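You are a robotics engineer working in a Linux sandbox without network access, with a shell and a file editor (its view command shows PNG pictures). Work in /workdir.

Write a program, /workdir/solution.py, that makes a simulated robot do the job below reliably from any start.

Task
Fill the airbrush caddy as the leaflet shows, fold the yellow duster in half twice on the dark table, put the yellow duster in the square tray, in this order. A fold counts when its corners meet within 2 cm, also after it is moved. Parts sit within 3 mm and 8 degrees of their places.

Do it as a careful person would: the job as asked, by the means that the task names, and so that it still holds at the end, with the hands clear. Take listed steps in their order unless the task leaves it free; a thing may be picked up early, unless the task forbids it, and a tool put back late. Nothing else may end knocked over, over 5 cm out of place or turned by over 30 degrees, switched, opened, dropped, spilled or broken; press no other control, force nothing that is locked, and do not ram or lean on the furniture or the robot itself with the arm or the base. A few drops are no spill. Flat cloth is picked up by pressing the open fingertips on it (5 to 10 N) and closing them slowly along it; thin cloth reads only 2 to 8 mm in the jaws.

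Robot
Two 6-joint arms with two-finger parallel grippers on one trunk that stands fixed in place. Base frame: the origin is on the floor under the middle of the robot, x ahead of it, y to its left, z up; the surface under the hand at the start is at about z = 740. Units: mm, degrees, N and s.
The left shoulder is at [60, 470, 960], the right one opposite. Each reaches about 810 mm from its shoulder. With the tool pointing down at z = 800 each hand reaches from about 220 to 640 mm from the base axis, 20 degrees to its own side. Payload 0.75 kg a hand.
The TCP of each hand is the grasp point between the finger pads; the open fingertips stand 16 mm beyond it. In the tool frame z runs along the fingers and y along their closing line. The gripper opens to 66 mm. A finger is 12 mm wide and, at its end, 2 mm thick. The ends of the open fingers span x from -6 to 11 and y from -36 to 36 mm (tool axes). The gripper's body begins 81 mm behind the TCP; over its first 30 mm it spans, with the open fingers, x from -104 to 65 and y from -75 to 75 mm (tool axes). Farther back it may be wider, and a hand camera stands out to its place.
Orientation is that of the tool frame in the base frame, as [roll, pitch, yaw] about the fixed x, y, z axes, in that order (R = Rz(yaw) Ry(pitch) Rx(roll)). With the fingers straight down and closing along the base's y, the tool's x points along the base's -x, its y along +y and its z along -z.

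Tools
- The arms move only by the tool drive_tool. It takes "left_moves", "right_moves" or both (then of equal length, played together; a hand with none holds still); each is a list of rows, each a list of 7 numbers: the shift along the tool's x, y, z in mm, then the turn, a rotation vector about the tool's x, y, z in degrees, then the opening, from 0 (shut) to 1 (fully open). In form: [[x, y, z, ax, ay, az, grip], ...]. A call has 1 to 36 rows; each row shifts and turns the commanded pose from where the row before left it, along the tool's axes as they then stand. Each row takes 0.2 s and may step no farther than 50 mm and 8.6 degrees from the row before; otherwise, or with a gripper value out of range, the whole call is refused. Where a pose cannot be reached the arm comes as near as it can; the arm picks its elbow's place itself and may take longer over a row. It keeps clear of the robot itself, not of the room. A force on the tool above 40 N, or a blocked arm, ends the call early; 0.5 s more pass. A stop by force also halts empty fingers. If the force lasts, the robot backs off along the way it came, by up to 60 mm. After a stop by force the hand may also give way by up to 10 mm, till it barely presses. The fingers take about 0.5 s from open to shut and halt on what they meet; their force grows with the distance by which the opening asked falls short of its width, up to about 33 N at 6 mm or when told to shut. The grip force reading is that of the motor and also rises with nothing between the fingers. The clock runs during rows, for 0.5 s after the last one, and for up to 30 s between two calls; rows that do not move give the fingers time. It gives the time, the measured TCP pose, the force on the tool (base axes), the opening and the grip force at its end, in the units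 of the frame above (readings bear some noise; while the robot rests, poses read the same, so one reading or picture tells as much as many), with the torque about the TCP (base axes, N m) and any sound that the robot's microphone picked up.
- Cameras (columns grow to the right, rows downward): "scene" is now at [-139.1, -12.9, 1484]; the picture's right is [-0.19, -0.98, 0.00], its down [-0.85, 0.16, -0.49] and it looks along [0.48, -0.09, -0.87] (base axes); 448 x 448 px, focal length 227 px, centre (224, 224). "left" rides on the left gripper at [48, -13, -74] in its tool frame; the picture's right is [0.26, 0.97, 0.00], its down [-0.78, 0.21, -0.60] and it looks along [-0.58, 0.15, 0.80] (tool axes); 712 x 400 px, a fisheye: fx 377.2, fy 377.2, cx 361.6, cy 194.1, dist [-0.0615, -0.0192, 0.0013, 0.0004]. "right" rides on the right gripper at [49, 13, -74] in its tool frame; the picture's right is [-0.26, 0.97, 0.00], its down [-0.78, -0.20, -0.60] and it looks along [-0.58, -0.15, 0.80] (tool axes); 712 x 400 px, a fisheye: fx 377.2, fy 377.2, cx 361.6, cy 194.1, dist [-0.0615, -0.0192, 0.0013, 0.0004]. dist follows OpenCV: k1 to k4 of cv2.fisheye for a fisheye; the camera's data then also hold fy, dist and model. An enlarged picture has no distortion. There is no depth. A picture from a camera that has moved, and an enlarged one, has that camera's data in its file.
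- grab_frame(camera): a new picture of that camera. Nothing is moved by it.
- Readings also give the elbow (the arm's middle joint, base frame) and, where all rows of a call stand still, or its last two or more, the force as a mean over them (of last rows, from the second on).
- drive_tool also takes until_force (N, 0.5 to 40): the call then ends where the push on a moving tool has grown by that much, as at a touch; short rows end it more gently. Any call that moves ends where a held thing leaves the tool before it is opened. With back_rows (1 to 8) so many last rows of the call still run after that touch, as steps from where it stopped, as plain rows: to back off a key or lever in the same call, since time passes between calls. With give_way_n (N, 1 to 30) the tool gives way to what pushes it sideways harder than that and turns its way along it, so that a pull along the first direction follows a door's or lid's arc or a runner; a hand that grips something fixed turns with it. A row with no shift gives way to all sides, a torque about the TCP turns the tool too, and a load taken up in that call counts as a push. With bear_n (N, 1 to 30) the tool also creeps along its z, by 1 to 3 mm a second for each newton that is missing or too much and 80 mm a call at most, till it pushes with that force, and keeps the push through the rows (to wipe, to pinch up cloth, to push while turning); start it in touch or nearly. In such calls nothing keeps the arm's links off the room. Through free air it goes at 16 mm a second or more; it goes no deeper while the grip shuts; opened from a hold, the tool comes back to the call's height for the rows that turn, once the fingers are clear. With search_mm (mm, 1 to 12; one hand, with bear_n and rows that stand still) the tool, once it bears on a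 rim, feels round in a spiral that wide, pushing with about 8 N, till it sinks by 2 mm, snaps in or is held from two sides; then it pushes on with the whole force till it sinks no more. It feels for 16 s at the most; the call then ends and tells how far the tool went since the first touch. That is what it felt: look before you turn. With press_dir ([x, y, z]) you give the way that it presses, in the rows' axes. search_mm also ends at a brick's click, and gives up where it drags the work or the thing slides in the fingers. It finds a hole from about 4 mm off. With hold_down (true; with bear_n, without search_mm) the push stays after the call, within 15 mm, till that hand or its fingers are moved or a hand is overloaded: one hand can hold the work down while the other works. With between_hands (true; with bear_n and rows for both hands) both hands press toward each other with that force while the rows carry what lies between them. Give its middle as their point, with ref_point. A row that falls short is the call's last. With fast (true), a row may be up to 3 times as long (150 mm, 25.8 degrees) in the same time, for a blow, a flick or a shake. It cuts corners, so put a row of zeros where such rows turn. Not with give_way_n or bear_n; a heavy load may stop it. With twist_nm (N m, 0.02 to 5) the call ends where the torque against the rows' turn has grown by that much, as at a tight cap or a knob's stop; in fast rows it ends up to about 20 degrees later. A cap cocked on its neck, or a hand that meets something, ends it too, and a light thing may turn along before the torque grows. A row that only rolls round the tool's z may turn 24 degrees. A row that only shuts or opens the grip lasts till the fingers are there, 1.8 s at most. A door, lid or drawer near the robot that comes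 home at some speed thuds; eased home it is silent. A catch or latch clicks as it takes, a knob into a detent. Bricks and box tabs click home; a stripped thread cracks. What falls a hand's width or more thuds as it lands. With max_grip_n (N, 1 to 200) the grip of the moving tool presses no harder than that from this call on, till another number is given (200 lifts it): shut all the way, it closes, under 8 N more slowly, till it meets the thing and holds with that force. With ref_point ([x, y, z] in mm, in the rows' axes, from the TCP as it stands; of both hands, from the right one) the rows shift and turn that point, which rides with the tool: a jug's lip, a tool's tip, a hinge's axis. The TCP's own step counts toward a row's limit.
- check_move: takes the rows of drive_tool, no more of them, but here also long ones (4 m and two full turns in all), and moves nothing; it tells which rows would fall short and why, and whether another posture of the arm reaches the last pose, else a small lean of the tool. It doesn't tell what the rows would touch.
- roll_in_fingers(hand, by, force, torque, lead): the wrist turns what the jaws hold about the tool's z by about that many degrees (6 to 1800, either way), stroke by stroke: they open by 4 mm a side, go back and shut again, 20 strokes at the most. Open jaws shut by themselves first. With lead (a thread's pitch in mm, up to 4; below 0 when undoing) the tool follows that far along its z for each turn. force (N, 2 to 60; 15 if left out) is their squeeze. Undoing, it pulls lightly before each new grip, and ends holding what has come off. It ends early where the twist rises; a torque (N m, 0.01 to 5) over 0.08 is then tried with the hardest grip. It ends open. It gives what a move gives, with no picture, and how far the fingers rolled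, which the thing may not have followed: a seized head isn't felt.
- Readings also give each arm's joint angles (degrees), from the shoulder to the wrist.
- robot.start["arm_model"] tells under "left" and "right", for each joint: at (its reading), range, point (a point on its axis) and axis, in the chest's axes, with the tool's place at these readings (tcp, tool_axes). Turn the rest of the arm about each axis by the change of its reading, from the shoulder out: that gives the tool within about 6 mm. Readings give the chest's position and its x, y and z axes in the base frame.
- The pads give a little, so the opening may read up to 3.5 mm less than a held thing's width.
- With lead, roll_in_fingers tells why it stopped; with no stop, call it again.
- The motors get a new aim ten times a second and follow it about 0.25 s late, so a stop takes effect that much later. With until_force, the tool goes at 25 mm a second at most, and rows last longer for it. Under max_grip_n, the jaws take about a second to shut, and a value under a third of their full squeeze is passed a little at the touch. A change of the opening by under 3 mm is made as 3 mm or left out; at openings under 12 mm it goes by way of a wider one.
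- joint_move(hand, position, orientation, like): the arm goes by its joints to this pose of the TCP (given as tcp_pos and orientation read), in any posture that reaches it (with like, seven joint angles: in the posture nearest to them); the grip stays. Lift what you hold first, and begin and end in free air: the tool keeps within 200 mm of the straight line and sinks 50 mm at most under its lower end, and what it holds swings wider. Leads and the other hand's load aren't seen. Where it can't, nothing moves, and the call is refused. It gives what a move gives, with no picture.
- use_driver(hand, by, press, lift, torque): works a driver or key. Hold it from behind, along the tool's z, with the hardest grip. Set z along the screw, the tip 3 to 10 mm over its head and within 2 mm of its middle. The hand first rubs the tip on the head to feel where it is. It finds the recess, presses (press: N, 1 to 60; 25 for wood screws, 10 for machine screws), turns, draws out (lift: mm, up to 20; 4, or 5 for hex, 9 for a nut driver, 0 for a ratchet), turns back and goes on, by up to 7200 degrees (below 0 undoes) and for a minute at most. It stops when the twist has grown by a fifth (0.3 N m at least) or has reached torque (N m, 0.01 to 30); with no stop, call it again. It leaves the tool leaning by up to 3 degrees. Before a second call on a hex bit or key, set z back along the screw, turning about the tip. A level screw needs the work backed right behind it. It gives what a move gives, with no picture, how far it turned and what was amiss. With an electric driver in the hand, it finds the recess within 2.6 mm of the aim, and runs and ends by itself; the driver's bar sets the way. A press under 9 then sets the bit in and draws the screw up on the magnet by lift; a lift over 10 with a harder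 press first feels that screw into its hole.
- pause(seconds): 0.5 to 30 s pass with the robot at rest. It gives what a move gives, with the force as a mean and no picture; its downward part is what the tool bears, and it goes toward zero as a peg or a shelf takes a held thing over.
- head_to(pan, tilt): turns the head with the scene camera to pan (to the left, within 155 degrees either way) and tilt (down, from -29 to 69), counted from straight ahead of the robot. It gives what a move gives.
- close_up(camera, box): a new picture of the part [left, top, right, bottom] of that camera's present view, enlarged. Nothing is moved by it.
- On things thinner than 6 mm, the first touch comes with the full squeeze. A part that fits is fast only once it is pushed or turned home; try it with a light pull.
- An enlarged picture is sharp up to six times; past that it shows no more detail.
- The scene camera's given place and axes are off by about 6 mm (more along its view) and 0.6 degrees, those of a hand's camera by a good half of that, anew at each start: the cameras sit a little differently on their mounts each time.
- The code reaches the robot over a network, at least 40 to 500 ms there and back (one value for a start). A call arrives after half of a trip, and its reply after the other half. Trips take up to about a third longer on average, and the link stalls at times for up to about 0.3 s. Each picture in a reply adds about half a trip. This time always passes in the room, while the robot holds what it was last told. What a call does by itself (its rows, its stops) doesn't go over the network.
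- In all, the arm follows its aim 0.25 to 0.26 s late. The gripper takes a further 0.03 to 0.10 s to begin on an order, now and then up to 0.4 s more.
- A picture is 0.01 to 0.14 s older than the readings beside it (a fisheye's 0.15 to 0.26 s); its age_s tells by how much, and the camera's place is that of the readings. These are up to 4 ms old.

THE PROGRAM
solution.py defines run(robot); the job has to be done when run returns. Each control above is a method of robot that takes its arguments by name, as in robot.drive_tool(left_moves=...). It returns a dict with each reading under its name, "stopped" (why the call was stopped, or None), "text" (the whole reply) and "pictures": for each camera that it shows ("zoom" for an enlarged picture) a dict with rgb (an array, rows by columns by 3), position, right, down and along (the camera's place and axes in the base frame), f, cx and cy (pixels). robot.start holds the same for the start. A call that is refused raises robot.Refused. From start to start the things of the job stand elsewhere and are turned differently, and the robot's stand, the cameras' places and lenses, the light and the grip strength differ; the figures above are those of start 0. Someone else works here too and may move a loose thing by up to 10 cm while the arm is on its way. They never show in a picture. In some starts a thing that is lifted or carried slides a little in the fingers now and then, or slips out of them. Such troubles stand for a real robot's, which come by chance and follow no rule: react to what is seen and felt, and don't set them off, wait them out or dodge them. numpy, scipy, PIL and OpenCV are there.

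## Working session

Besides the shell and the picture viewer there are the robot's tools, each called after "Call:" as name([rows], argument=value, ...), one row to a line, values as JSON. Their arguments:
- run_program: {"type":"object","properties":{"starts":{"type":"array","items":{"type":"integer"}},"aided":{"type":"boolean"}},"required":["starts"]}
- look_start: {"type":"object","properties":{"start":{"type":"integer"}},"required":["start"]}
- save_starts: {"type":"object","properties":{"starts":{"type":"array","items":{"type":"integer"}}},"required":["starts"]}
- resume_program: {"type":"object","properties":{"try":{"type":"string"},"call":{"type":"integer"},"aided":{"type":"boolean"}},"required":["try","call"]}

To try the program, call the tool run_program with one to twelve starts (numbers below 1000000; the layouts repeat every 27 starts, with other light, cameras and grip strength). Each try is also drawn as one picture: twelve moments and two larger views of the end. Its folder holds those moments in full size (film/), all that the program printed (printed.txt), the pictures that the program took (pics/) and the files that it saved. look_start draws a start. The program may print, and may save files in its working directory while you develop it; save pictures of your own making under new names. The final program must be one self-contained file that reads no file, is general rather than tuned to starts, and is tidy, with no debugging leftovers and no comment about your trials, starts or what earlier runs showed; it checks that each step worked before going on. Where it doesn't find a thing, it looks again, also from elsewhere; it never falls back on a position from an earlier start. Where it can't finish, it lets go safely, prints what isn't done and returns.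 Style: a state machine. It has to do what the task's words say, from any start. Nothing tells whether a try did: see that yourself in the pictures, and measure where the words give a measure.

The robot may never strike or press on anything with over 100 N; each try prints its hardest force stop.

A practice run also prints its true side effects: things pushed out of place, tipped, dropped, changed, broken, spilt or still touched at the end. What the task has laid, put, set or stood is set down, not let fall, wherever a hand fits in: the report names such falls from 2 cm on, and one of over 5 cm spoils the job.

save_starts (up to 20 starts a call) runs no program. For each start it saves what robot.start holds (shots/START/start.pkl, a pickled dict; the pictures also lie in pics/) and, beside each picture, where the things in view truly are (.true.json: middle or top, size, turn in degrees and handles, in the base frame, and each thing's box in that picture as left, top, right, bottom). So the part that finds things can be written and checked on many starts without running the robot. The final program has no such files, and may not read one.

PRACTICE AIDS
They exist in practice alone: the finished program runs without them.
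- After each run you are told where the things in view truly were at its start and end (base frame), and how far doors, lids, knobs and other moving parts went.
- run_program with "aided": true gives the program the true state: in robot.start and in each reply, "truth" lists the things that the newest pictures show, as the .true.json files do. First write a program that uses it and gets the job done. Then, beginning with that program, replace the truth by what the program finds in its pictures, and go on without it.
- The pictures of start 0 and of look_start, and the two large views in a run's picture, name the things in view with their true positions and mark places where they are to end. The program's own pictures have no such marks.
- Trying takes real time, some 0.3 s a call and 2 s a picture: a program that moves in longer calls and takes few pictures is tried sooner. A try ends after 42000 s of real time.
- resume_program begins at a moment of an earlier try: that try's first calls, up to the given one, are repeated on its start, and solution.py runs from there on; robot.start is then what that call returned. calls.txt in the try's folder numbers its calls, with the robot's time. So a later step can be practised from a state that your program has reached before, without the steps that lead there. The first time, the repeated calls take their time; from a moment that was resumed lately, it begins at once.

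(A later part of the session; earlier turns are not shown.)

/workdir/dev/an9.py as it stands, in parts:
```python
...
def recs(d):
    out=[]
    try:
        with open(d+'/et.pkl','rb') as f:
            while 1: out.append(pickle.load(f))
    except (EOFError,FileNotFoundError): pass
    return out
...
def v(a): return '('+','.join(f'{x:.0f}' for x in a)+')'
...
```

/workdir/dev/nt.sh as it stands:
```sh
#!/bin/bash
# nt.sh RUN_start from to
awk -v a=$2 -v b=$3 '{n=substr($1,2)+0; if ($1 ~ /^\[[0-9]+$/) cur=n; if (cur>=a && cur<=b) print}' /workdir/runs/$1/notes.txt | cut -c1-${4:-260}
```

View /workdir/dev/a.png

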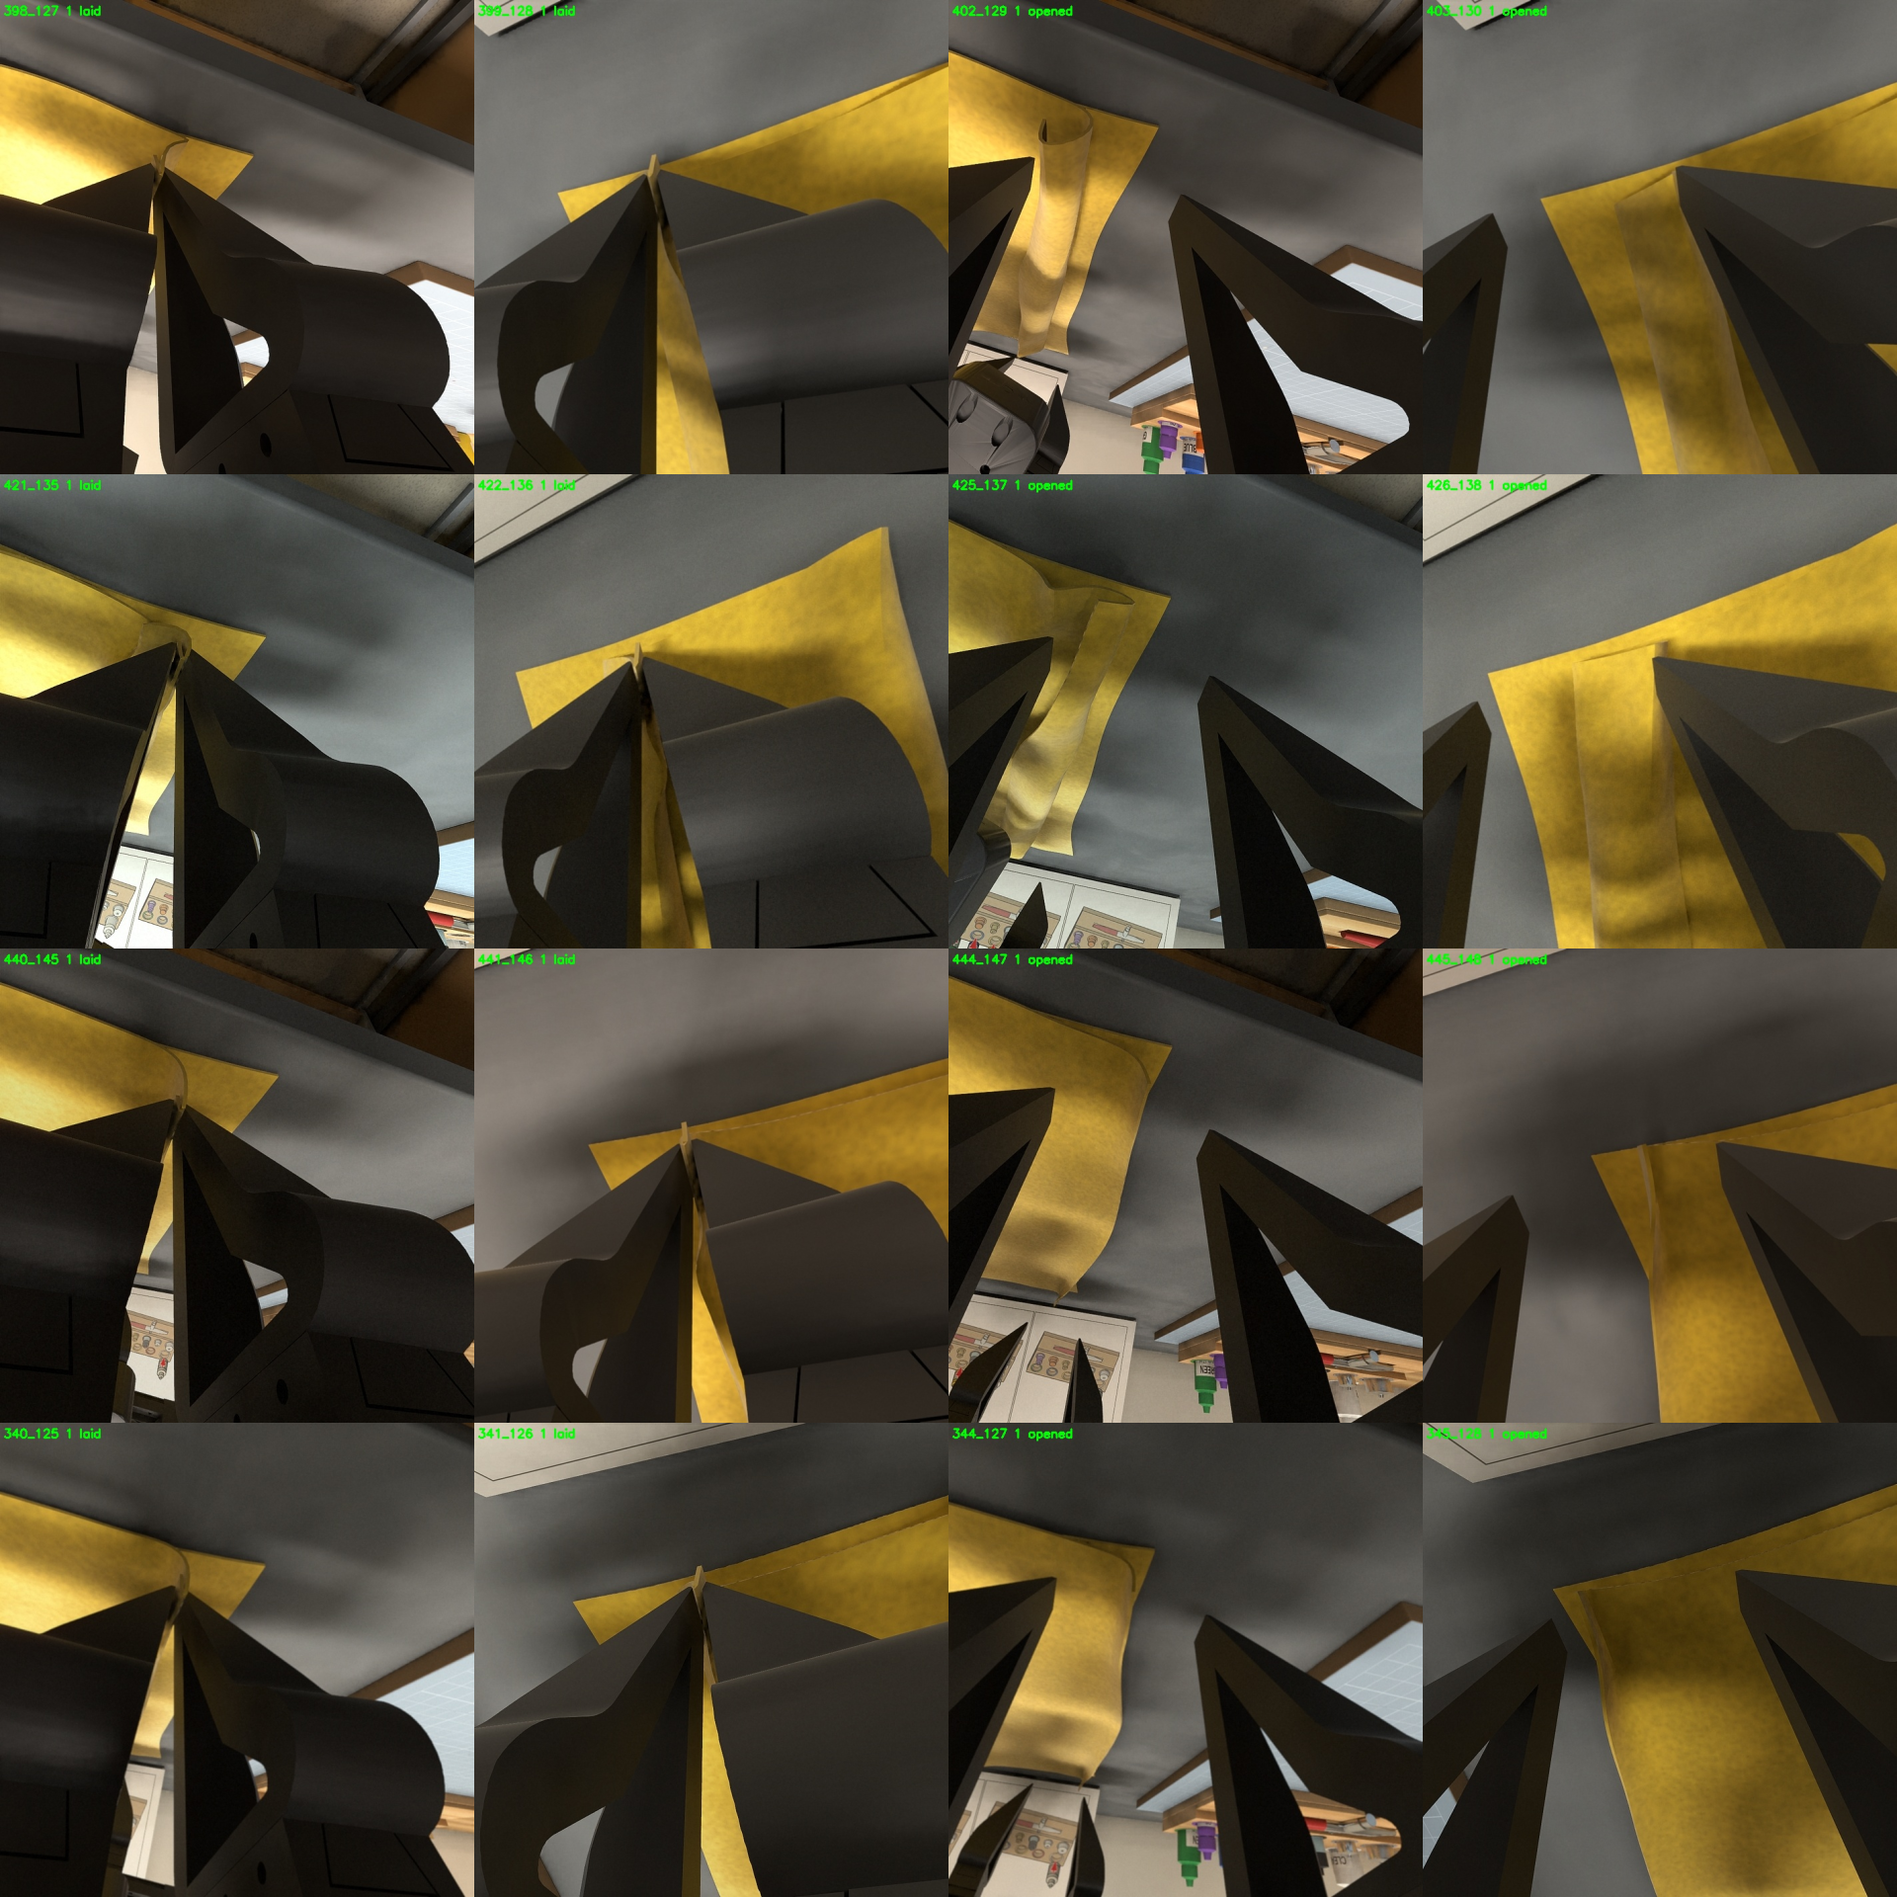

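```bash
cd /workdir/dev; ./nt.sh 023_start1259 395 436 200 | grep -v "^\[.*search"; python - <<'E'
from an9 import *
for s in (1259,1198,1317,1141,1112):
  for r in recs(f'/workdir/runs/023_start{s}'):
    if r['tag'] in('1 held','1 half down','1 at 66','1 at 40','1 laid'): print(s,r['tag'],'c2-tip',v(r['c'][2]-r['tips'][0]),'c3-tip',v(r['c'][3]-r['tips'][1]), 'tips',v(r['tips'][0]),v(r['tips'][1]), 'bot',v(r['c'][1]),v(r['c'][0]), r['extra'] and 'corners' in r['extra'] and [v(x) for x in r['extra']['corners']])
E
```

```text
[395 819s] TRUTH 1 before [[656, -109, 741], [658, 151, 741], [396, 158, 741], [393, -103, 741]] 1.0 742.0 pairs 263.07 262.09 all 372.68
[396 821s] press [-0.64  0.45 -1.59 -0.8   0.9   8.  ] [-0.84 -1.53 -2.43  0.8   3.4  12.7 ]
[397 825s] closed [-4.29 -1.64 -0.43 -0.1   0.    4.9   2.3  16.8 ] [-3.8   1.44 -1.5   0.2   0.3   7.3   2.6  13.8 ]
[398 827s] through [16.  2.  4.  2.] [ 0.12 -0.14 -0.75  2.3 ] [-1.56 -0.74 -5.83  2.6 ]
[400 827s] TRUTH 1 held [[649, -109, 741], [650, 152, 741], [419, 153, 760], [415, -98, 755]] 0.97 772.0 pairs 234.68 231.78 all 349.15
[402 844s] through [16.  0. 28. 48.] [-0.88  1.24 -2.76  2.3 ] [ -1.02  -0.55 -12.57   2.3 ]
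[403 844s] TRUTH 1 turned [[629, 19, 755], [371, 42, 755], [372, 33, 990], [618, 18, 985]] 0.12 1002.0 pairs 230.27 235.17 all 348.53
[404 852s] through [ 16. -16.  12.  12.] [-0.71 -2.53 -1.46  2.3 ] [ 0.08 -1.95  0.79  2.3 ]
[405 852s] TRUTH 1 half down [[642, -3, 741], [383, 22, 741], [373, -123, 851], [619, -135, 855]] 0.59 868.0 pairs 175.92 182.28 all 314.42
[406 852s] corner left [381.71  14.09 741.  ] [16.29  2.96  0.  ]
[407 852s] corner right [639.6    2.51 741.  ] [18.37 -8.63  0.  ]
[408 856s] through [-20.   4. -20. -12.] [ 0.45  2.91 -5.56  2.3 ] [1.21 1.28 1.65 2.3 ]
[409 856s] corner left [385.34   1.46 741.  ] [  3.63 -12.63   0.  ]
[410 856s] corner right [642.97  15.88 741.  ] [ 3.37 13.37  0.  ]
[411 863s] through [-24.   4. -32. -16.] [ 0.17 -1.43 -3.26  2.3 ] [1.18 0.8  0.77 2.3 ]
[413 864s] TRUTH 1 at 66 [[648, 13, 741], [387, 8, 741], [401, -70, 808], [649, -68, 816]] 0.5 826.0 pairs 110.39 103.77 all 282.92
[414 869s] through [-20.   8. -40. -20.] [ 0.55 -1.77  1.5   2.3 ] [ 1.18  2.06 13.09  2.3 ]
[415 869s] TRUTH 1 at 40 [[649, 18, 741], [389, 6, 741], [400, -46, 785], [648, -42, 803]] 0.49 812.0 pairs 86.28 69.0 all 270.61
[416 869s] corner left [387.34  -0.62 741.  ] [ 2.   -2.08  0.  ]
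[417 869s] corner right [630.31  -4.71 741.  ] [-12.67 -20.59   0.  ]
[418 873s] through [-16.   4. -40. -20.] [ 0.17 -1.    6.19  2.3 ] [0.19 2.24 5.84 2.3 ]
[422 876s] TRUTH 1 laid [[647, 19, 741], [389, 4, 741], [392, -23, 751], [639, -43, 757]] 0.48 766.0 pairs 64.53 28.95 all 258.63
[424 880s] through [-16.   4. -40. -20.] [-0.92  2.41 -2.84 44.2 ] [-2.77 -1.03 -6.99 44.2 ]
[426 880s] TRUTH 1 opened [[647, 18, 741], [388, 5, 741], [390, -16, 753], [639, -47, 746]] 0.48 760.0 pairs 65.68 24.27 all 259.52
[427 885s] through [-44.  -8. -40. -16.] [-0.73  1.04 -1.22  0.  ] [-1.69 -1.49 -4.51  0.  ]
[428 886s] through [-44.  -8. -40. -16.] [ 1.34 -1.48  1.45  0.  ] [-0.69  0.42  0.88  0.  ]
[429 889s] pressed [-2.75 -5.57 -1.2   0.7  -1.9   9.6 ] [ 0.2  -0.56 -1.74 -6.2  -6.5  14.7 ]
[431 889s] TRUTH 1 stroked [[647, 21, 741], [392, 10, 741], [397, -10, 744], [636, -44, 748]] 0.49 758.0 pairs 66.29 20.83 all 255.24
[432 892s] through [-44.  -8. -40. -16.] [-0.26 -2.89  0.73  0.  ] [ 0.59  0.83 -0.67  0.  ]
[434 892s] TRUTH 1 smoothed [[647, 22, 741], [389, 9, 741], [391, -10, 749], [636, -46, 746]] 0.49 758.0 pairs 69.07 20.71 all 258.33
[435 898s] through [-16.   0. -24.  -4.] [ 1.7  -3.69  4.85  0.  ] [-0.98  0.97 -0.08  0.  ]
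[435 898s] STATE see_duster
1259 1 held c2-tip (-2,20,-0) c3-tip (2,-10,2) tips (420,137,760) (411,-84,753) bot (648,156,741) (647,-105,741) None
1259 1 half down c2-tip (-10,11,1) c3-tip (12,-2,2) tips (381,-129,850) (605,-129,853) bot (381,26,741) (640,1,741) False
1259 1 at 66 c2-tip (-8,10,-1) c3-tip (11,-1,5) tips (408,-75,809) (636,-62,811) bot (385,12,741) (646,17,741) ['(385,1,741)', '(643,16,741)']
1259 1 at 40 c2-tip (-9,10,-0) c3-tip (11,-3,6) tips (407,-51,785) (635,-35,797) bot (387,10,741) (647,22,741) ['(385,1,741)', '(643,16,741)']
1259 1 laid c2-tip (-8,10,-0) c3-tip (11,-2,6) tips (399,-28,751) (626,-36,751) bot (387,8,741) (645,23,741) ['(387,-1,741)', '(630,-5,741)']
1198 1 held c2-tip (-0,9,0) c3-tip (-1,-9,2) tips (425,-6,758) (423,-241,756) bot (658,-1,741) (654,-261,741) None
1198 1 half down c2-tip (-9,-3,0) c3-tip (7,-3,1) tips (380,-180,846) (617,-183,848) bot (374,-44,741) (635,-48,741) False
1198 1 at 66 c2-tip (-9,-3,-0) c3-tip (7,-3,5) tips (392,-122,813) (630,-121,808) bot (375,-48,741) (636,-43,741) ['(374,-46,741)', '(638,-42,741)']
1198 1 at 40 c2-tip (-9,-3,-1) c3-tip (7,-3,4) tips (391,-97,787) (630,-89,791) bot (376,-49,741) (637,-39,741) ['(374,-46,741)', '(638,-42,741)']
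1198 1 laid c2-tip (-9,-3,1) c3-tip (7,-3,4) tips (391,-78,752) (629,-73,753) bot (377,-51,741) (636,-33,741) ['(376,-48,741)', '(638,-42,741)']
1317 1 held c2-tip (-2,12,-1) c3-tip (-3,-7,2) tips (316,-7,759) (315,-242,758) bot (545,1,741) (543,-260,741) None
1317 1 half down c2-tip (-12,1,0) c3-tip (7,-1,1) tips (305,-184,850) (539,-184,843) bot (291,-39,741) (551,-45,741) False
1317 1 at 66 c2-tip (-13,-0,-0) c3-tip (7,-2,1) tips (310,-125,810) (547,-116,804) bot (293,-46,741) (553,-38,741) ['(293,-46,741)', '(554,-37,741)']
1317 1 at 40 c2-tip (-12,0,-0) c3-tip (7,-2,2) tips (312,-98,784) (549,-87,787) bot (293,-46,741) (553,-37,741) ['(293,-46,741)', '(554,-37,741)']
1317 1 laid c2-tip (-12,-0,-0) c3-tip (7,-2,2) tips (310,-77,751) (547,-67,751) bot (292,-51,741) (550,-25,741) ['(294,-47,741)', '(555,-37,741)']
1141 1 held c2-tip (0,9,0) c3-tip (0,-10,2) tips (371,45,758) (369,-190,756) bot (604,48,741) (598,-212,741) None
1141 1 half down c2-tip (-6,-2,3) c3-tip (9,-1,1) tips (329,-183,844) (565,-182,843) bot (317,-40,741) (578,-41,741) False
1141 1 at 66 c2-tip (-6,-2,2) c3-tip (10,-2,1) tips (335,-124,818) (572,-113,809) bot (318,-44,741) (579,-36,741) ['(316,-43,741)', '(580,-35,741)']
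1141 1 at 40 c2-tip (-6,-1,2) c3-tip (9,-1,2) tips (333,-95,784) (570,-88,782) bot (318,-44,741) (579,-36,741) ['(316,-43,741)', '(580,-35,741)']
1141 1 laid c2-tip (-6,-2,1) c3-tip (9,-1,3) tips (333,-75,755) (571,-62,755) bot (320,-45,741) (579,-29,741) ['(316,-43,741)', '(579,-34,741)']
1112 1 held c2-tip (-1,12,-1) c3-tip (-2,-11,1) tips (419,92,759) (414,-142,754) bot (650,98,741) (646,-162,741) None
1112 1 half down c2-tip (-10,-0,-0) c3-tip (9,-3,2) tips (376,-182,841) (610,-184,851) bot (382,-28,741) (626,-57,741) False
1112 1 at 66 c2-tip (-11,1,-1) c3-tip (9,-2,4) tips (387,-113,809) (625,-108,811) bot (379,-35,741) (626,-57,741) ['(378,-38,741)', '(621,-30,741)']
1112 1 at 40 c2-tip (-10,1,-0) c3-tip (9,-3,4) tips (387,-92,787) (623,-81,785) bot (379,-36,741) (627,-57,741) ['(378,-38,741)', '(621,-30,741)']
1112 1 laid c2-tip (-9,1,-1) c3-tip (9,-4,6) tips (384,-68,752) (621,-60,753) bot (379,-37,741) (626,-55,741) ['(378,-38,741)', '(621,-30,741)']
```

```bash
cd /workdir; wc src/*.py; cat dev/build.py; cat dev/drv/v.py; cat dev/drv/c11.py; cat dev/drv/util.py
```

```text
   116    387   2770 src/10_geometry.py
   300   1727  13403 src/20_shapes.py
   340   2227  17447 src/30_vision.py
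   334   2192  18178 src/35_scene.py
   361   2080  17877 src/40_arm.py
   293   2033  16150 src/50_plan.py
   239   1233  11321 src/60_parts.py
   360   2554  21044 src/70_cloth.py
   231    963   9673 src/80_job.py
  2574  15396 127863 total
import glob,sys,re
src=''.join(open(f).read() for f in sorted(glob.glob('/workdir/src/*.py')))
if len(sys.argv)>1:
    src+=open('/workdir/dev/hooks.py').read()+''.join(open(f'/workdir/dev/drv/{a}.py').read() for a in sys.argv[1:])
else:
    src=''.join(l for l in src.splitlines(True) if not l.rstrip().endswith('# dev'))
compile(src,'solution.py','exec'); open('/workdir/solution.py','w').write(src); print(len(src.splitlines()),'lines')

LIMIT = 52
def variant(n):
    g = n // 27
    return dict(gap=[-3, -5][g % 2], opening=[32, 37][g // 2 % 2], inset=[17, 23][g // 4 % 2])

def mark(view, tag, points):
    im = view.rgb.copy()
    for k, (u, v) in enumerate(view.project(np.array(points))): cv2.circle(im, (int(np.clip(u, -99, 9999)), int(np.clip(v, -99, 9999))), 5, [(0, 255, 255), (255, 0, 255), (255, 0, 0), (255, 0, 0)][k], 2)
    dump(im, f'{_stage[0]} {tag}')
def probe(tag, arms=(), extra=None):
    job = _job[0]; tag = f'{_stage[0]} {tag}'
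    if not arms: dump(job.head.glance(frame_at(at_height(np.mean([tips(a) for a in job.arms if not a.parked] or [job.world.duster.middle], 0), 60), 170)).rgb, tag)
    for arm in arms: dump(arm.look(frame_at(at_height(tips(arm), 5), 50)).rgb, tag)
    record(job, tag, extra)
def record(job, tag, extra=None):
    tell(_last[0], tag); d = truth_things(_last[0]).get('yellow duster')
    with open('et.pkl', 'ab') as f: pickle.dump(dict(tag=tag, c=d and np.array(d['own_corners']) + getattr(job, 'offset', 0), top=d and d.get('top_z'), tips=np.array([tips(a) for a in job.arms]), T=[a.T for a in job.arms], jaws=[a.opening for a in job.arms], P=dict(P), extra=extra), f)
def seen(job, view):
    d = job.world.duster; tag = {0: 'flat', 1: 'half', 2: 'quarter', None: 'rumpled'}[d.folds]
    if norm(d.middle - job.world.tray.middle) < 80: tag = 'stowed'
    t = truth_things(_last[0]).get('yellow duster')
    if d.folds == 0 and t: job.offset = (d.corners.mean(0) - np.mean(t['own_corners'], 0)) * (1, 1, 0)
    pickle.dump(dict(rgb=view.rgb, f=view.f, centre=view.centre, T=view.T, balance=view.balance), open(f"{tag}_{_state['calls']}.pkl", 'wb'))
    note('cloth', tag, d.corners[:, :2].ravel(), d.size, d.area, d.whole, 'tray', job.world.tray.middle); record(job, tag); wall(tag)
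    dump(job.head.glance(frame_at(d.middle, 150)).rgb, tag); _stage[0] = str((d.folds or 0) + 1)
def two(key, value, k=2):
    v = list(P[key]); v[k] = value; P[key] = tuple(v)
def on_duster(job):
    d = job.world and job.world.duster
    if not d: return []
    hull = cv2.convexHull(np.float32(d.outline[:, :2]))
    return [n for n, p in job.world.parts.items() if cv2.pointPolygonTest(hull, tuple(map(float, p.middle[:2])), True) > -38]
_t0 = time.time()
def _waiting(self):
    late = time.time() - _t0 > LIMIT * 60
    return [n for n in self.PARTS if n not in self.placed and self.failures[n] < 4 and (not late or n in on_duster(self) or any(a.held and a.held.name == n for a in self.arms))]
Job.waiting = property(_waiting)
def run(robot):
    wall('start'); n = int(os.getcwd().split('start')[-1]) if 'start' in os.getcwd() else 0
    for k, v in variant(n).items(): two(k, v) if isinstance(P[k], tuple) and not isinstance(v, tuple) else P.update({k: v})
    note('P', str(variant(n))); job = _job[0] = Job(robot)
    quiet(lambda: job.run(job.survey)); wall('end')

def dump(rgb, tag):
    _state['n'] += 1; os.makedirs('ov', exist_ok=True); name = f"{_state['calls']:03d}_{_state['n']:03d}"
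    im = rgb[:, :, ::-1].copy(); cv2.putText(im, name + ' ' + tag, (5, 22), 0, .6, (0, 255, 0), 2); cv2.imwrite(f'ov/{name}_c_{tag.replace(" ", "_")}.jpg', im)
def tell(r, tag):
    d = truth_things(r).get('yellow duster')
    if d:
        c = np.array(d['own_corners'])
        note('TRUTH', tag, str(c.astype(int).tolist()), d.get('lies_open'), d.get('top_z'), 'pairs', norm(c[0] - c[3]), norm(c[1] - c[2]), 'all', norm(c[:, None] - c).max())
def handsnap(arm, tag, points=None):
    v = arm.look(frame_at(carry(arm.T, (0, 0, 16)), 55) if points is None else points); dump(v.rgb, tag); return v
def cloth_look(job, tag):
    view = job.look_over(job.world.duster.middle - 100 * Y); tell(_last[0], tag)
    pickle.dump(dict(rgb=view.rgb, f=view.f, centre=view.centre, T=view.T, balance=view.balance), open(f'{tag}.pkl', 'wb'))
    job.world.duster = d = Cloth(view); note('cloth', d.corners[:, :2].ravel(), d.area, d.whole)
    dump(job.head.glance(frame_at(d.middle, 140)).rgb, tag); return view
_last = [None]; _job = [None]; _call2 = Link.call
def _keep(self, c, **k):
    _last[0] = r = _call2(self, c, **k); return r
Link.call = _keep
def snap(job, tag, half=160):
    dump(job.head.glance(frame_at((job.world.tray.middle if 'tray' in _state else job.world.duster.middle) + 40 * Z - 20 * X, half)).rgb, tag); tell(_last[0], tag)
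def wall(tag): note('WALL', tag, time.strftime('%H:%M:%S'))
def clear_duster(robot):
    wall('start'); job = Job(robot); job.survey(); d = job.world.duster
    hull = cv2.convexHull(np.float32(d.outline[:, :2]))
    on = [n for n, p in job.world.parts.items() if cv2.pointPolygonTest(hull, tuple(map(float, p.middle[:2])), True) > -38]
    note('ON', str(on))
    Job.waiting = property(lambda self: [n for n in self.PARTS if n in on and n not in self.placed and self.failures[n] < 4])
    job.run(job.fill); cloth_look(job, 'cleared')
    job.alone(job.arms[0]); calibrate_over_duster(job.world, job.arms[0], 2); job.alone(job.arms[1])
    return job

def quiet(f):
    import traceback
    try: f()
    except Exception as e: note('CRASH', traceback.format_exc()[-700:])
```

```bash
cd /workdir; cat src/40_arm.py
```

```text
# -------------------------------------------------------------------- arms

class Trouble(Exception):
    """A step did not work as planned."""


class Link:
    """The robot's controls and its newest readings."""

    def __init__(self, robot):
        self.robot, self.readings = robot, robot.start

    def call(self, control, **arguments):
        try:
            reply = getattr(self.robot, control)(**arguments)
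        except self.robot.Refused as refusal:
            raise Trouble(f'{control} was refused: {refusal}') from refusal
        if 'left_tcp_pos' in reply:
            self.readings = reply
        return reply


def hinge(axis, degrees):
    """Rotations about one base axis, for any array of angles."""
    cross = np.cross(np.eye(3), axis)
    radians = np.asarray(degrees)[..., None, None] * RAD
    return np.eye(3) + np.sin(radians) * cross + (1 - np.cos(radians)) * cross @ cross


class Chain:
    """An arm's kinematics as its motors read them. Works on stacks of poses and of joint angles."""
    UPPER_ARM, FOREARM, HAND = np.array([59.55, 0, 300]), 300.0, 199.74

    def __init__(self, side):
        self.side, self.shoulder = side, np.array([60, 470 * side, 960.0])

    def forward(self, q):
        q = np.moveaxis(q, -1, 0)
        upper = hinge(Z, -self.side * q[0]) @ hinge(Y, q[1])
        fore = upper @ hinge(Y, q[2])
        tool = fore @ hinge(Z, -self.side * q[3]) @ hinge(Y, q[4]) @ hinge(Z, -self.side * q[5])
        T = np.tile(np.eye(4), q.shape[1:] + (1, 1))
        T[..., :3, :3] = tool
        T[..., :3, 3] = self.shoulder + upper @ self.UPPER_ARM + fore[..., 2] * self.FOREARM + tool[..., 2] * self.HAND
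        return T

    def joints(self, T):
        """Joint angles with the elbow up; the elbow is straight where the pose is out of reach."""
        x, y, z = np.moveaxis(T[..., :3, 3] - T[..., :3, 2] * self.HAND - self.shoulder, -1, 0)
        upper, crook = norm(self.UPPER_ARM), np.arctan2(self.UPPER_ARM[0], self.UPPER_ARM[2])
        cosine = (x * x + y * y + z * z - upper ** 2 - self.FOREARM ** 2) / (2 * upper * self.FOREARM)
        bend = np.arccos(np.clip(cosine, -1, 1))
        lift = np.arctan2(np.hypot(x, y), z) - np.arctan2(self.FOREARM * np.sin(bend), upper + self.FOREARM * np.cos(bend))
        swivel = np.arctan2(y, x)
        wrist = hinge(Y, -(lift + bend) / RAD) @ hinge(Z, -swivel / RAD) @ T[..., :3, :3]
        return np.stack([-self.side * swivel, lift - crook, bend + crook,
                         -self.side * np.arctan2(wrist[..., 1, 2], wrist[..., 0, 2]),
                         np.arccos(np.clip(wrist[..., 2, 2], -1, 1)),
                         -self.side * np.arctan2(wrist[..., 2, 1], -wrist[..., 2, 0])], -1) / RAD


class Calibration:
    """A Kalman filter for how the true hand and its camera lie off the readings."""
    OFFSET, SAG, BASE, MOUNT, LOCAL = slice(0, 6), slice(6, 12), slice(12, 18), slice(18, 24), slice(24, 30)
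    LOCAL_DOUBT = spread(1.5, 0.3)

    def __init__(self, chain, mount):
        self.chain, self.mount, self.state = chain, mount, np.zeros(30)
        self.doubt = block_diag(np.eye(6) * 2.0 ** 2, np.eye(6) * 0.6 ** 2, spread([7, 7, 3], [0.25, 0.25, 0.7]),
                                spread([2.2, 2.2, 5.5], 0.35, mount[:3, :3]), self.LOCAL_DOUBT)

    def bend(self, q, state):
        """What the true joint angles have over the read ones: offsets, and sag under the arm's weight."""
        _, upper, elbow, roll, pitch, _ = np.moveaxis(q * RAD, -1, 0)
        fore = upper + elbow
        loads = [0 * fore, 0.6 * (np.sin(upper + 0.2) + np.sin(fore)), np.sin(fore),
                 np.sin(fore) * np.sin(roll) * np.sin(pitch),
                 np.cos(fore) * np.sin(pitch) + np.sin(fore) * np.cos(roll) * np.cos(pitch), 0 * fore]
        return state[self.OFFSET] + state[self.SAG] * np.stack(loads, -1)

    def base(self, state):
        shoulder = pose(position=self.chain.shoulder)
        return twisted(shoulder, state[self.BASE]) @ inverse(shoulder)

    def tool(self, q, state=None):
        state = self.state if state is None else state
        return twisted(self.base(state) @ self.chain.forward(q + self.bend(q, state)), state[self.LOCAL])

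    def joints(self, T):
        true = self.chain.joints(inverse(self.base(self.state)) @ twisted(T, -self.state[self.LOCAL]))
        return true - self.bend(true - self.bend(true, self.state), self.state)

    def camera(self, q, state=None):
        state = self.state if state is None else state
        return self.tool(q, state) @ twisted(self.mount, state[self.MOUNT])

    def sensitivity(self, apparent):
        """How the state changes `apparent(state)`, a pose."""
        now = apparent(self.state)
        return np.array([twist_between(now, apparent(self.state + 0.01 * e)) / 0.01 for e in np.eye(30)]).T

    def learn(self, H, doubt, twist, information):
        """Take in that a thing, expected with covariance `doubt`, was seen off by `twist`."""
        weight = np.linalg.inv(doubt)
        gain = self.doubt @ H.T @ weight
        self.state = self.state - gain @ twist
        self.doubt = self.doubt - gain @ (doubt - np.linalg.inv(weight + information)) @ gain.T

    def wander(self, travel):
        """The error that the joint model leaves changes as the arm moves."""
        keep = np.ones(30)
        keep[self.LOCAL] = np.exp(-travel / 400 - 0.002)
        self.state, self.doubt = self.state * keep, self.doubt * np.outer(keep, keep)
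        self.doubt[self.LOCAL, self.LOCAL] += self.LOCAL_DOUBT * (1 - keep[-1] ** 2)


def eased(count):
    t = np.arange(1, count + 1) / count
    return t * t * (3 - 2 * t)


def row_count(A, B, pace):
    """How many rows an eased move takes at a share of the top speed."""
    twist = twist_between(A, B)
    return int(np.ceil(1 + 1.5 * max(norm(twist[:3]) / 45, norm(twist[3:]) / 8) / pace))


def straight(A, B, pace=0.6, count=None):
    twist = twist_between(A, B)
    return np.array([twisted(A, twist * t) for t in eased(count or row_count(A, B, pace))])


class Arm:
    """One arm. Poses are true tool poses in the world; routes are lists of read joint angles."""
    LOWEST = np.array([-150, -90, 19, -160, 8, -172])
    HIGHEST = np.array([150, 68.5, 165, 160, 122, 172])
    STIFFNESS = np.array([1.4, 1.4, 1.4, 1.4, 1.4, 1.4])     # N m per degree
    WIDEST, LEAST_STEP = 66.0, 0.025

    def __init__(self, link, name):
        self.link, self.name, self.side = link, name, 1 if name == 'left' else -1
        self.chain = Chain(self.side)
        self.lens = link.robot.start['pictures'][name]
        self.calibration = Calibration(self.chain, inverse(self.read_pose()) @ camera_pose(self.lens))
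        self.calibrated, self.knows_duster, self.last_look = False, False, self.q
        # Friction: what each joint reads over its command after moving down (row 0) or up (row 1).
        self.lag = np.array([[0.3, 1.8, 1.1, 0.25, 0.15, 0.35], [-0.3, 0.2, 0.1, -0.25, -0.15, -0.35]])
        self.aim, self.aim_known = self.chain.forward(self.q - self.lag.mean(0)), False
        self.grip, self.held, self.parked = 1.0, None, False
        self.tones = np.float32([5.25, -0.04, 0])

    def read(self, key):
        return self.link.readings[f'{self.name}_{key}']

    def read_pose(self):
        return pose(Rotation.from_euler('xyz', self.read('orientation'), degrees=True).as_matrix(), self.read('tcp_pos'))

    @property
    def q(self):
        coarse = np.delete(np.array(self.read('joint angles'), float), 2)
        fine = self.chain.joints(self.read_pose())
        return fine if abs(fine - coarse).max() < 2 else coarse

    @property
    def T(self):
        return self.calibration.tool(self.q)

    def uncertainty(self, T):
        """The standard deviation of the tool's place at a pose, in mm."""
        q = self.calibration.joints(T)
        H = self.calibration.sensitivity(lambda state: self.calibration.tool(q, state))[:3]
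        return np.sqrt(np.linalg.eigvalsh(H @ self.calibration.doubt @ H.T)[-1])

    @property
    def opening(self):
        return self.read('opening')

    def margin(self, q):
        """Degrees to the nearest limit of each joint."""
        return np.minimum(q - self.LOWEST, self.HIGHEST - q)

    def route(self, poses):
        q = self.calibration.joints(poses)
        if self.margin(q).min() < -1.4 or abs(np.diff(np.vstack([self.q, q]), axis=0)).max() > 60:
            raise Trouble('a pose is out of reach')
        return q

    def aims(self, route):
        """Commanded poses that lead the joints along a route in spite of their friction."""
        lag, before, out = self.q - self.chain.joints(self.aim), self.q, []
        for q in route:
            moving = abs(q - before) > self.LEAST_STEP
            lag = np.where(moving, self.lag[(q > before) * 1, np.arange(6)], lag)
            before = np.where(moving, q, before)
            out.append(self.chain.forward(before - lag))
        return out

    def learn_lag(self, before, route):
        """Update the friction estimate from where a free move ended."""
        lag = self.q - self.chain.joints(self.aim)
        steps = np.diff(np.vstack([before, route]), axis=0)
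        for joint, asked in enumerate(steps.T):
            tail = np.cumsum(asked[::-1])
            if abs(tail).max() > self.LEAST_STEP:
                up = int(tail[np.argmax(abs(tail) > self.LEAST_STEP)] > 0)
                change = lag[joint] - self.lag[up, joint]
                self.lag[up, joint] += 0.6 * change
                self.lag[1 - up, joint] += 0.3 * change * (len(route) > 8)
        middle, half = self.lag.mean(0), np.maximum((self.lag[0] - self.lag[1]) / 2, 0.02)
        self.lag = middle + np.outer((1, -1), half)

    def follow(self, route, opening=None, free=True, **options):
        return drive({self: route}, opening, free, **options)

    def move(self, T, opening=None, pace=0.6, free=True, **options):
        """Go straight to a pose."""
        return self.follow(self.route(straight(self.T, T, pace)), opening, free, **options)

    def miss(self, T, point):
        """How far a point of the tool is from where the pose T would put it."""
        return carry(T, point) - carry(self.T, point)

    def settle(self, T, point=(0, 0, 10), within=0.6, tries=3):
        """Correct the pose until a point of the tool is in its place."""
        if norm(twist_between(self.T, T)[3:]) > 1.5:
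            self.move(T, pace=0.3)
        settle({self: carry(T, point)}, point, within, tries)

    def nudge(self, point, goal):
        """A short route that takes a point of the tool to a goal; the wrist, which sticks, is left alone."""
        q, now = self.q, carry(self.T, point)
        J = np.array([carry(self.calibration.tool(q + step), point) - now for step in np.eye(6)[:3]]).T
        step = np.r_[np.linalg.solve(J.T @ J + 0.3 * np.eye(3), J.T @ (goal - now)), 0, 0, 0]
        return q + step * np.array([[0.5], [1]])

    def jump(self, q):
        """Go by joint_move, which also tells the commanded pose anew."""
        aim = self.chain.forward(q - self.lag.mean(0))
        reply = self.link.call('joint_move', hand=self.name, position=aim[:3, 3].tolist(),
                               orientation=Rotation.from_matrix(aim[:3, :3]).as_euler('xyz', degrees=True).tolist(),
                               like=np.insert(q, 2, 0).tolist())
        self.aim, self.aim_known = aim, not reply['stopped']

    def bear(self, force, direction=-Z, rows=3, **options):
        """Stand still and push along a direction with a force."""
        return self.follow([self.q] * rows, free=False, expect_stop=True, bear_n=force,
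                           press_dir=(direction @ self.T[:3, :3]).tolist(), **options)

    def spring(self, force, T):
        """How far the soft joints must be asked beyond a pose to push with a force on what the tool touches there."""
        q = self.calibration.joints(T)
        reach = np.array([self.calibration.tool(q + step)[:3, 3] - T[:3, 3] for step in np.eye(6)]) / RAD / 1000
        return reach @ force / self.STIFFNESS

    def check_hold(self, width):
        if self.opening < width - 6:
            name, self.held = self.held.name, None
            raise Trouble(f'the {name} has slipped from the fingers')

    def set_opening(self, opening, **options):
        self.follow([self.q], opening, False, **options)

    def look(self, points):
        """An enlarged picture of the hand camera that holds the points."""
        self.calibration.wander(abs(self.q - self.last_look) @ (8, 8, 6, 4, 4, 2))
        self.last_look = self.q
        T, lens = self.calibration.camera(self.q), self.lens
        local = carry(inverse(T), points)
        off_axis = np.minimum(np.arctan2(norm(local[:, :2]), local[:, 2]), 1.0)
        radius = off_axis * (1 + np.polyval([*lens['dist'][::-1], 0], off_axis ** 2))
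        uv = unit(local[:, :2]) * radius[:, None] * lens['f'] + (lens['cx'], lens['cy'])
        size = np.array(lens['rgb'].shape[1::-1])
        half = np.minimum(np.clip(np.ptp(uv, axis=0).max() / 2 + 6, 65, 260), size / 2)
        centre = np.clip((uv.min(0) + uv.max(0)) / 2, half, size - half)
        box = np.r_[centre - half, centre + half].astype(int).tolist()
        picture = self.link.call('close_up', camera=self.name, box=box)['pictures']['zoom']
        view = View(picture['rgb'], picture['f'], (picture['cx'], picture['cy']), T,
                    Thing('fingers', Fingers(self.opening), self.T))
        balance(view, self.tones)
        return view

    def observe(self, view, thing, others=(), least=0.5):
        """Find a thing near its expected pose, and learn about the arm from it. Gives the thing as seen, or None."""
        calibration, q = self.calibration, self.q
        seen_from_camera = inverse(view.T) @ thing.T
        H = calibration.sensitivity(lambda state: calibration.camera(q, state) @ seen_from_camera)
        doubt = H @ calibration.doubt @ H.T + thing.doubt
        found = search(thing, view, doubt, others)
        if found.found < least or found.count < 20:
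            return None
        if surprise(thing.T, found.T, doubt) < 45:
            calibration.learn(H, doubt, twist_between(thing.T, found.T), found.information / 4)
        correction = calibration.camera(q) @ inverse(view.T)
        view.T, view.hand = calibration.camera(q), view.hand.at(self.T)
        seen = thing.at(correction @ found.T)
        seen.doubt = np.linalg.inv(np.linalg.inv(thing.doubt) + found.information / 20) + spread(0.7, 0.7)
        return seen

    def find_fingertips(self):
        """Learn where the hand camera sits from the fingertips in its picture."""
        calibration, tips = self.calibration, Thing('fingertips', Fingertips(self.opening), np.eye(4))
        view = self.look(carry(self.T, [(x, y, 16) for x in (-25, 20) for y in (-55, 55)]))
        view.T, view.hand = twisted(calibration.mount, calibration.state[calibration.MOUNT]), None
        H = calibration.sensitivity(lambda state: twisted(calibration.mount, state[calibration.MOUNT]) @ inverse(view.T))
        doubt = H @ calibration.doubt @ H.T + spread(0.15, 0.2)
        found = search(tips, view, doubt)
        if found.found > 0.6:
            calibration.learn(H, doubt, twist_between(tips.T, found.T), found.information / 4)
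        return found.found > 0.6


def drive(routes, opening=None, free=True, expect_stop=False, tremble=0, **options):
    """Play routes of equal length for one or both arms. `opening` is one width or one for each row."""
    arms = list(routes)
    link, before = arms[0].link, [arm.q for arm in arms]
    aims = [arm.aims(routes[arm]) for arm in arms]
    rows = [[] for _ in arms]
    for index, goals in enumerate(zip(*aims)):
        twists = [twist_between(arm.aim, goal) for arm, goal in zip(arms, goals)]
        pieces = int(max(max(norm(twist[:3]) / 49, norm(twist[3:]) / 8.5) for twist in twists)) + 1
        for arm, twist, moves in zip(arms, twists, rows):
            if opening is not None:
                arm.grip = float(np.clip(np.broadcast_to(opening, len(aims[0]))[index] / arm.WIDEST, 0, 1))
            for _ in range(pieces):
                moves.append([*(twist[:3] @ arm.aim[:3, :3] / pieces), *(twist[3:] @ arm.aim[:3, :3] / pieces), arm.grip])
                arm.aim = twisted(arm.aim, twist / pieces)
    for arm, moves in zip(arms, rows):
        moves.append([0, 0, 0, 0, 0, 0, arm.grip])
        arm.parked = False
        for index, row in enumerate(moves[:len(moves) // 2 * 2]):
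            row[0] += tremble * (-1) ** index
    calls = np.array_split(np.array(rows), (len(rows[0]) + 35) // 36, axis=1)
    for call in calls:
        try:
            reply = link.call('drive_tool', **options, **{f'{arm.name}_moves': moves.tolist() for arm, moves in zip(arms, call)})
            short = max(map(float, re.findall(r'short by ([\d.]+) mm', reply['text'])), default=0)
            stopped = reply['stopped'] or (short > 4 and 'a pose was not reached')
        except Trouble as refusal:
            stopped = str(refusal)
        if stopped or 'bear_n' in options:
            for arm in arms:
                arm.aim, arm.aim_known = arm.chain.forward(arm.q - arm.lag.mean(0)), False
        if stopped:
            if expect_stop:
                return stopped
            raise Trouble(f'the move was stopped: {stopped}')
    if free:
        for arm, q in zip(arms, before):
            arm.learn_lag(q, routes[arm])
    return None


def settle(goals, point, within, tries, weights=(1, 1, 0.5)):
    """Correct one or both arms until a point of each tool is at its goal."""
    for _ in range(tries):
        routes = {arm: arm.nudge(point, goal) for arm, goal in goals.items()
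                  if norm((goal - carry(arm.T, point)) * weights) >= within}
        if routes:
            drive(routes)
```

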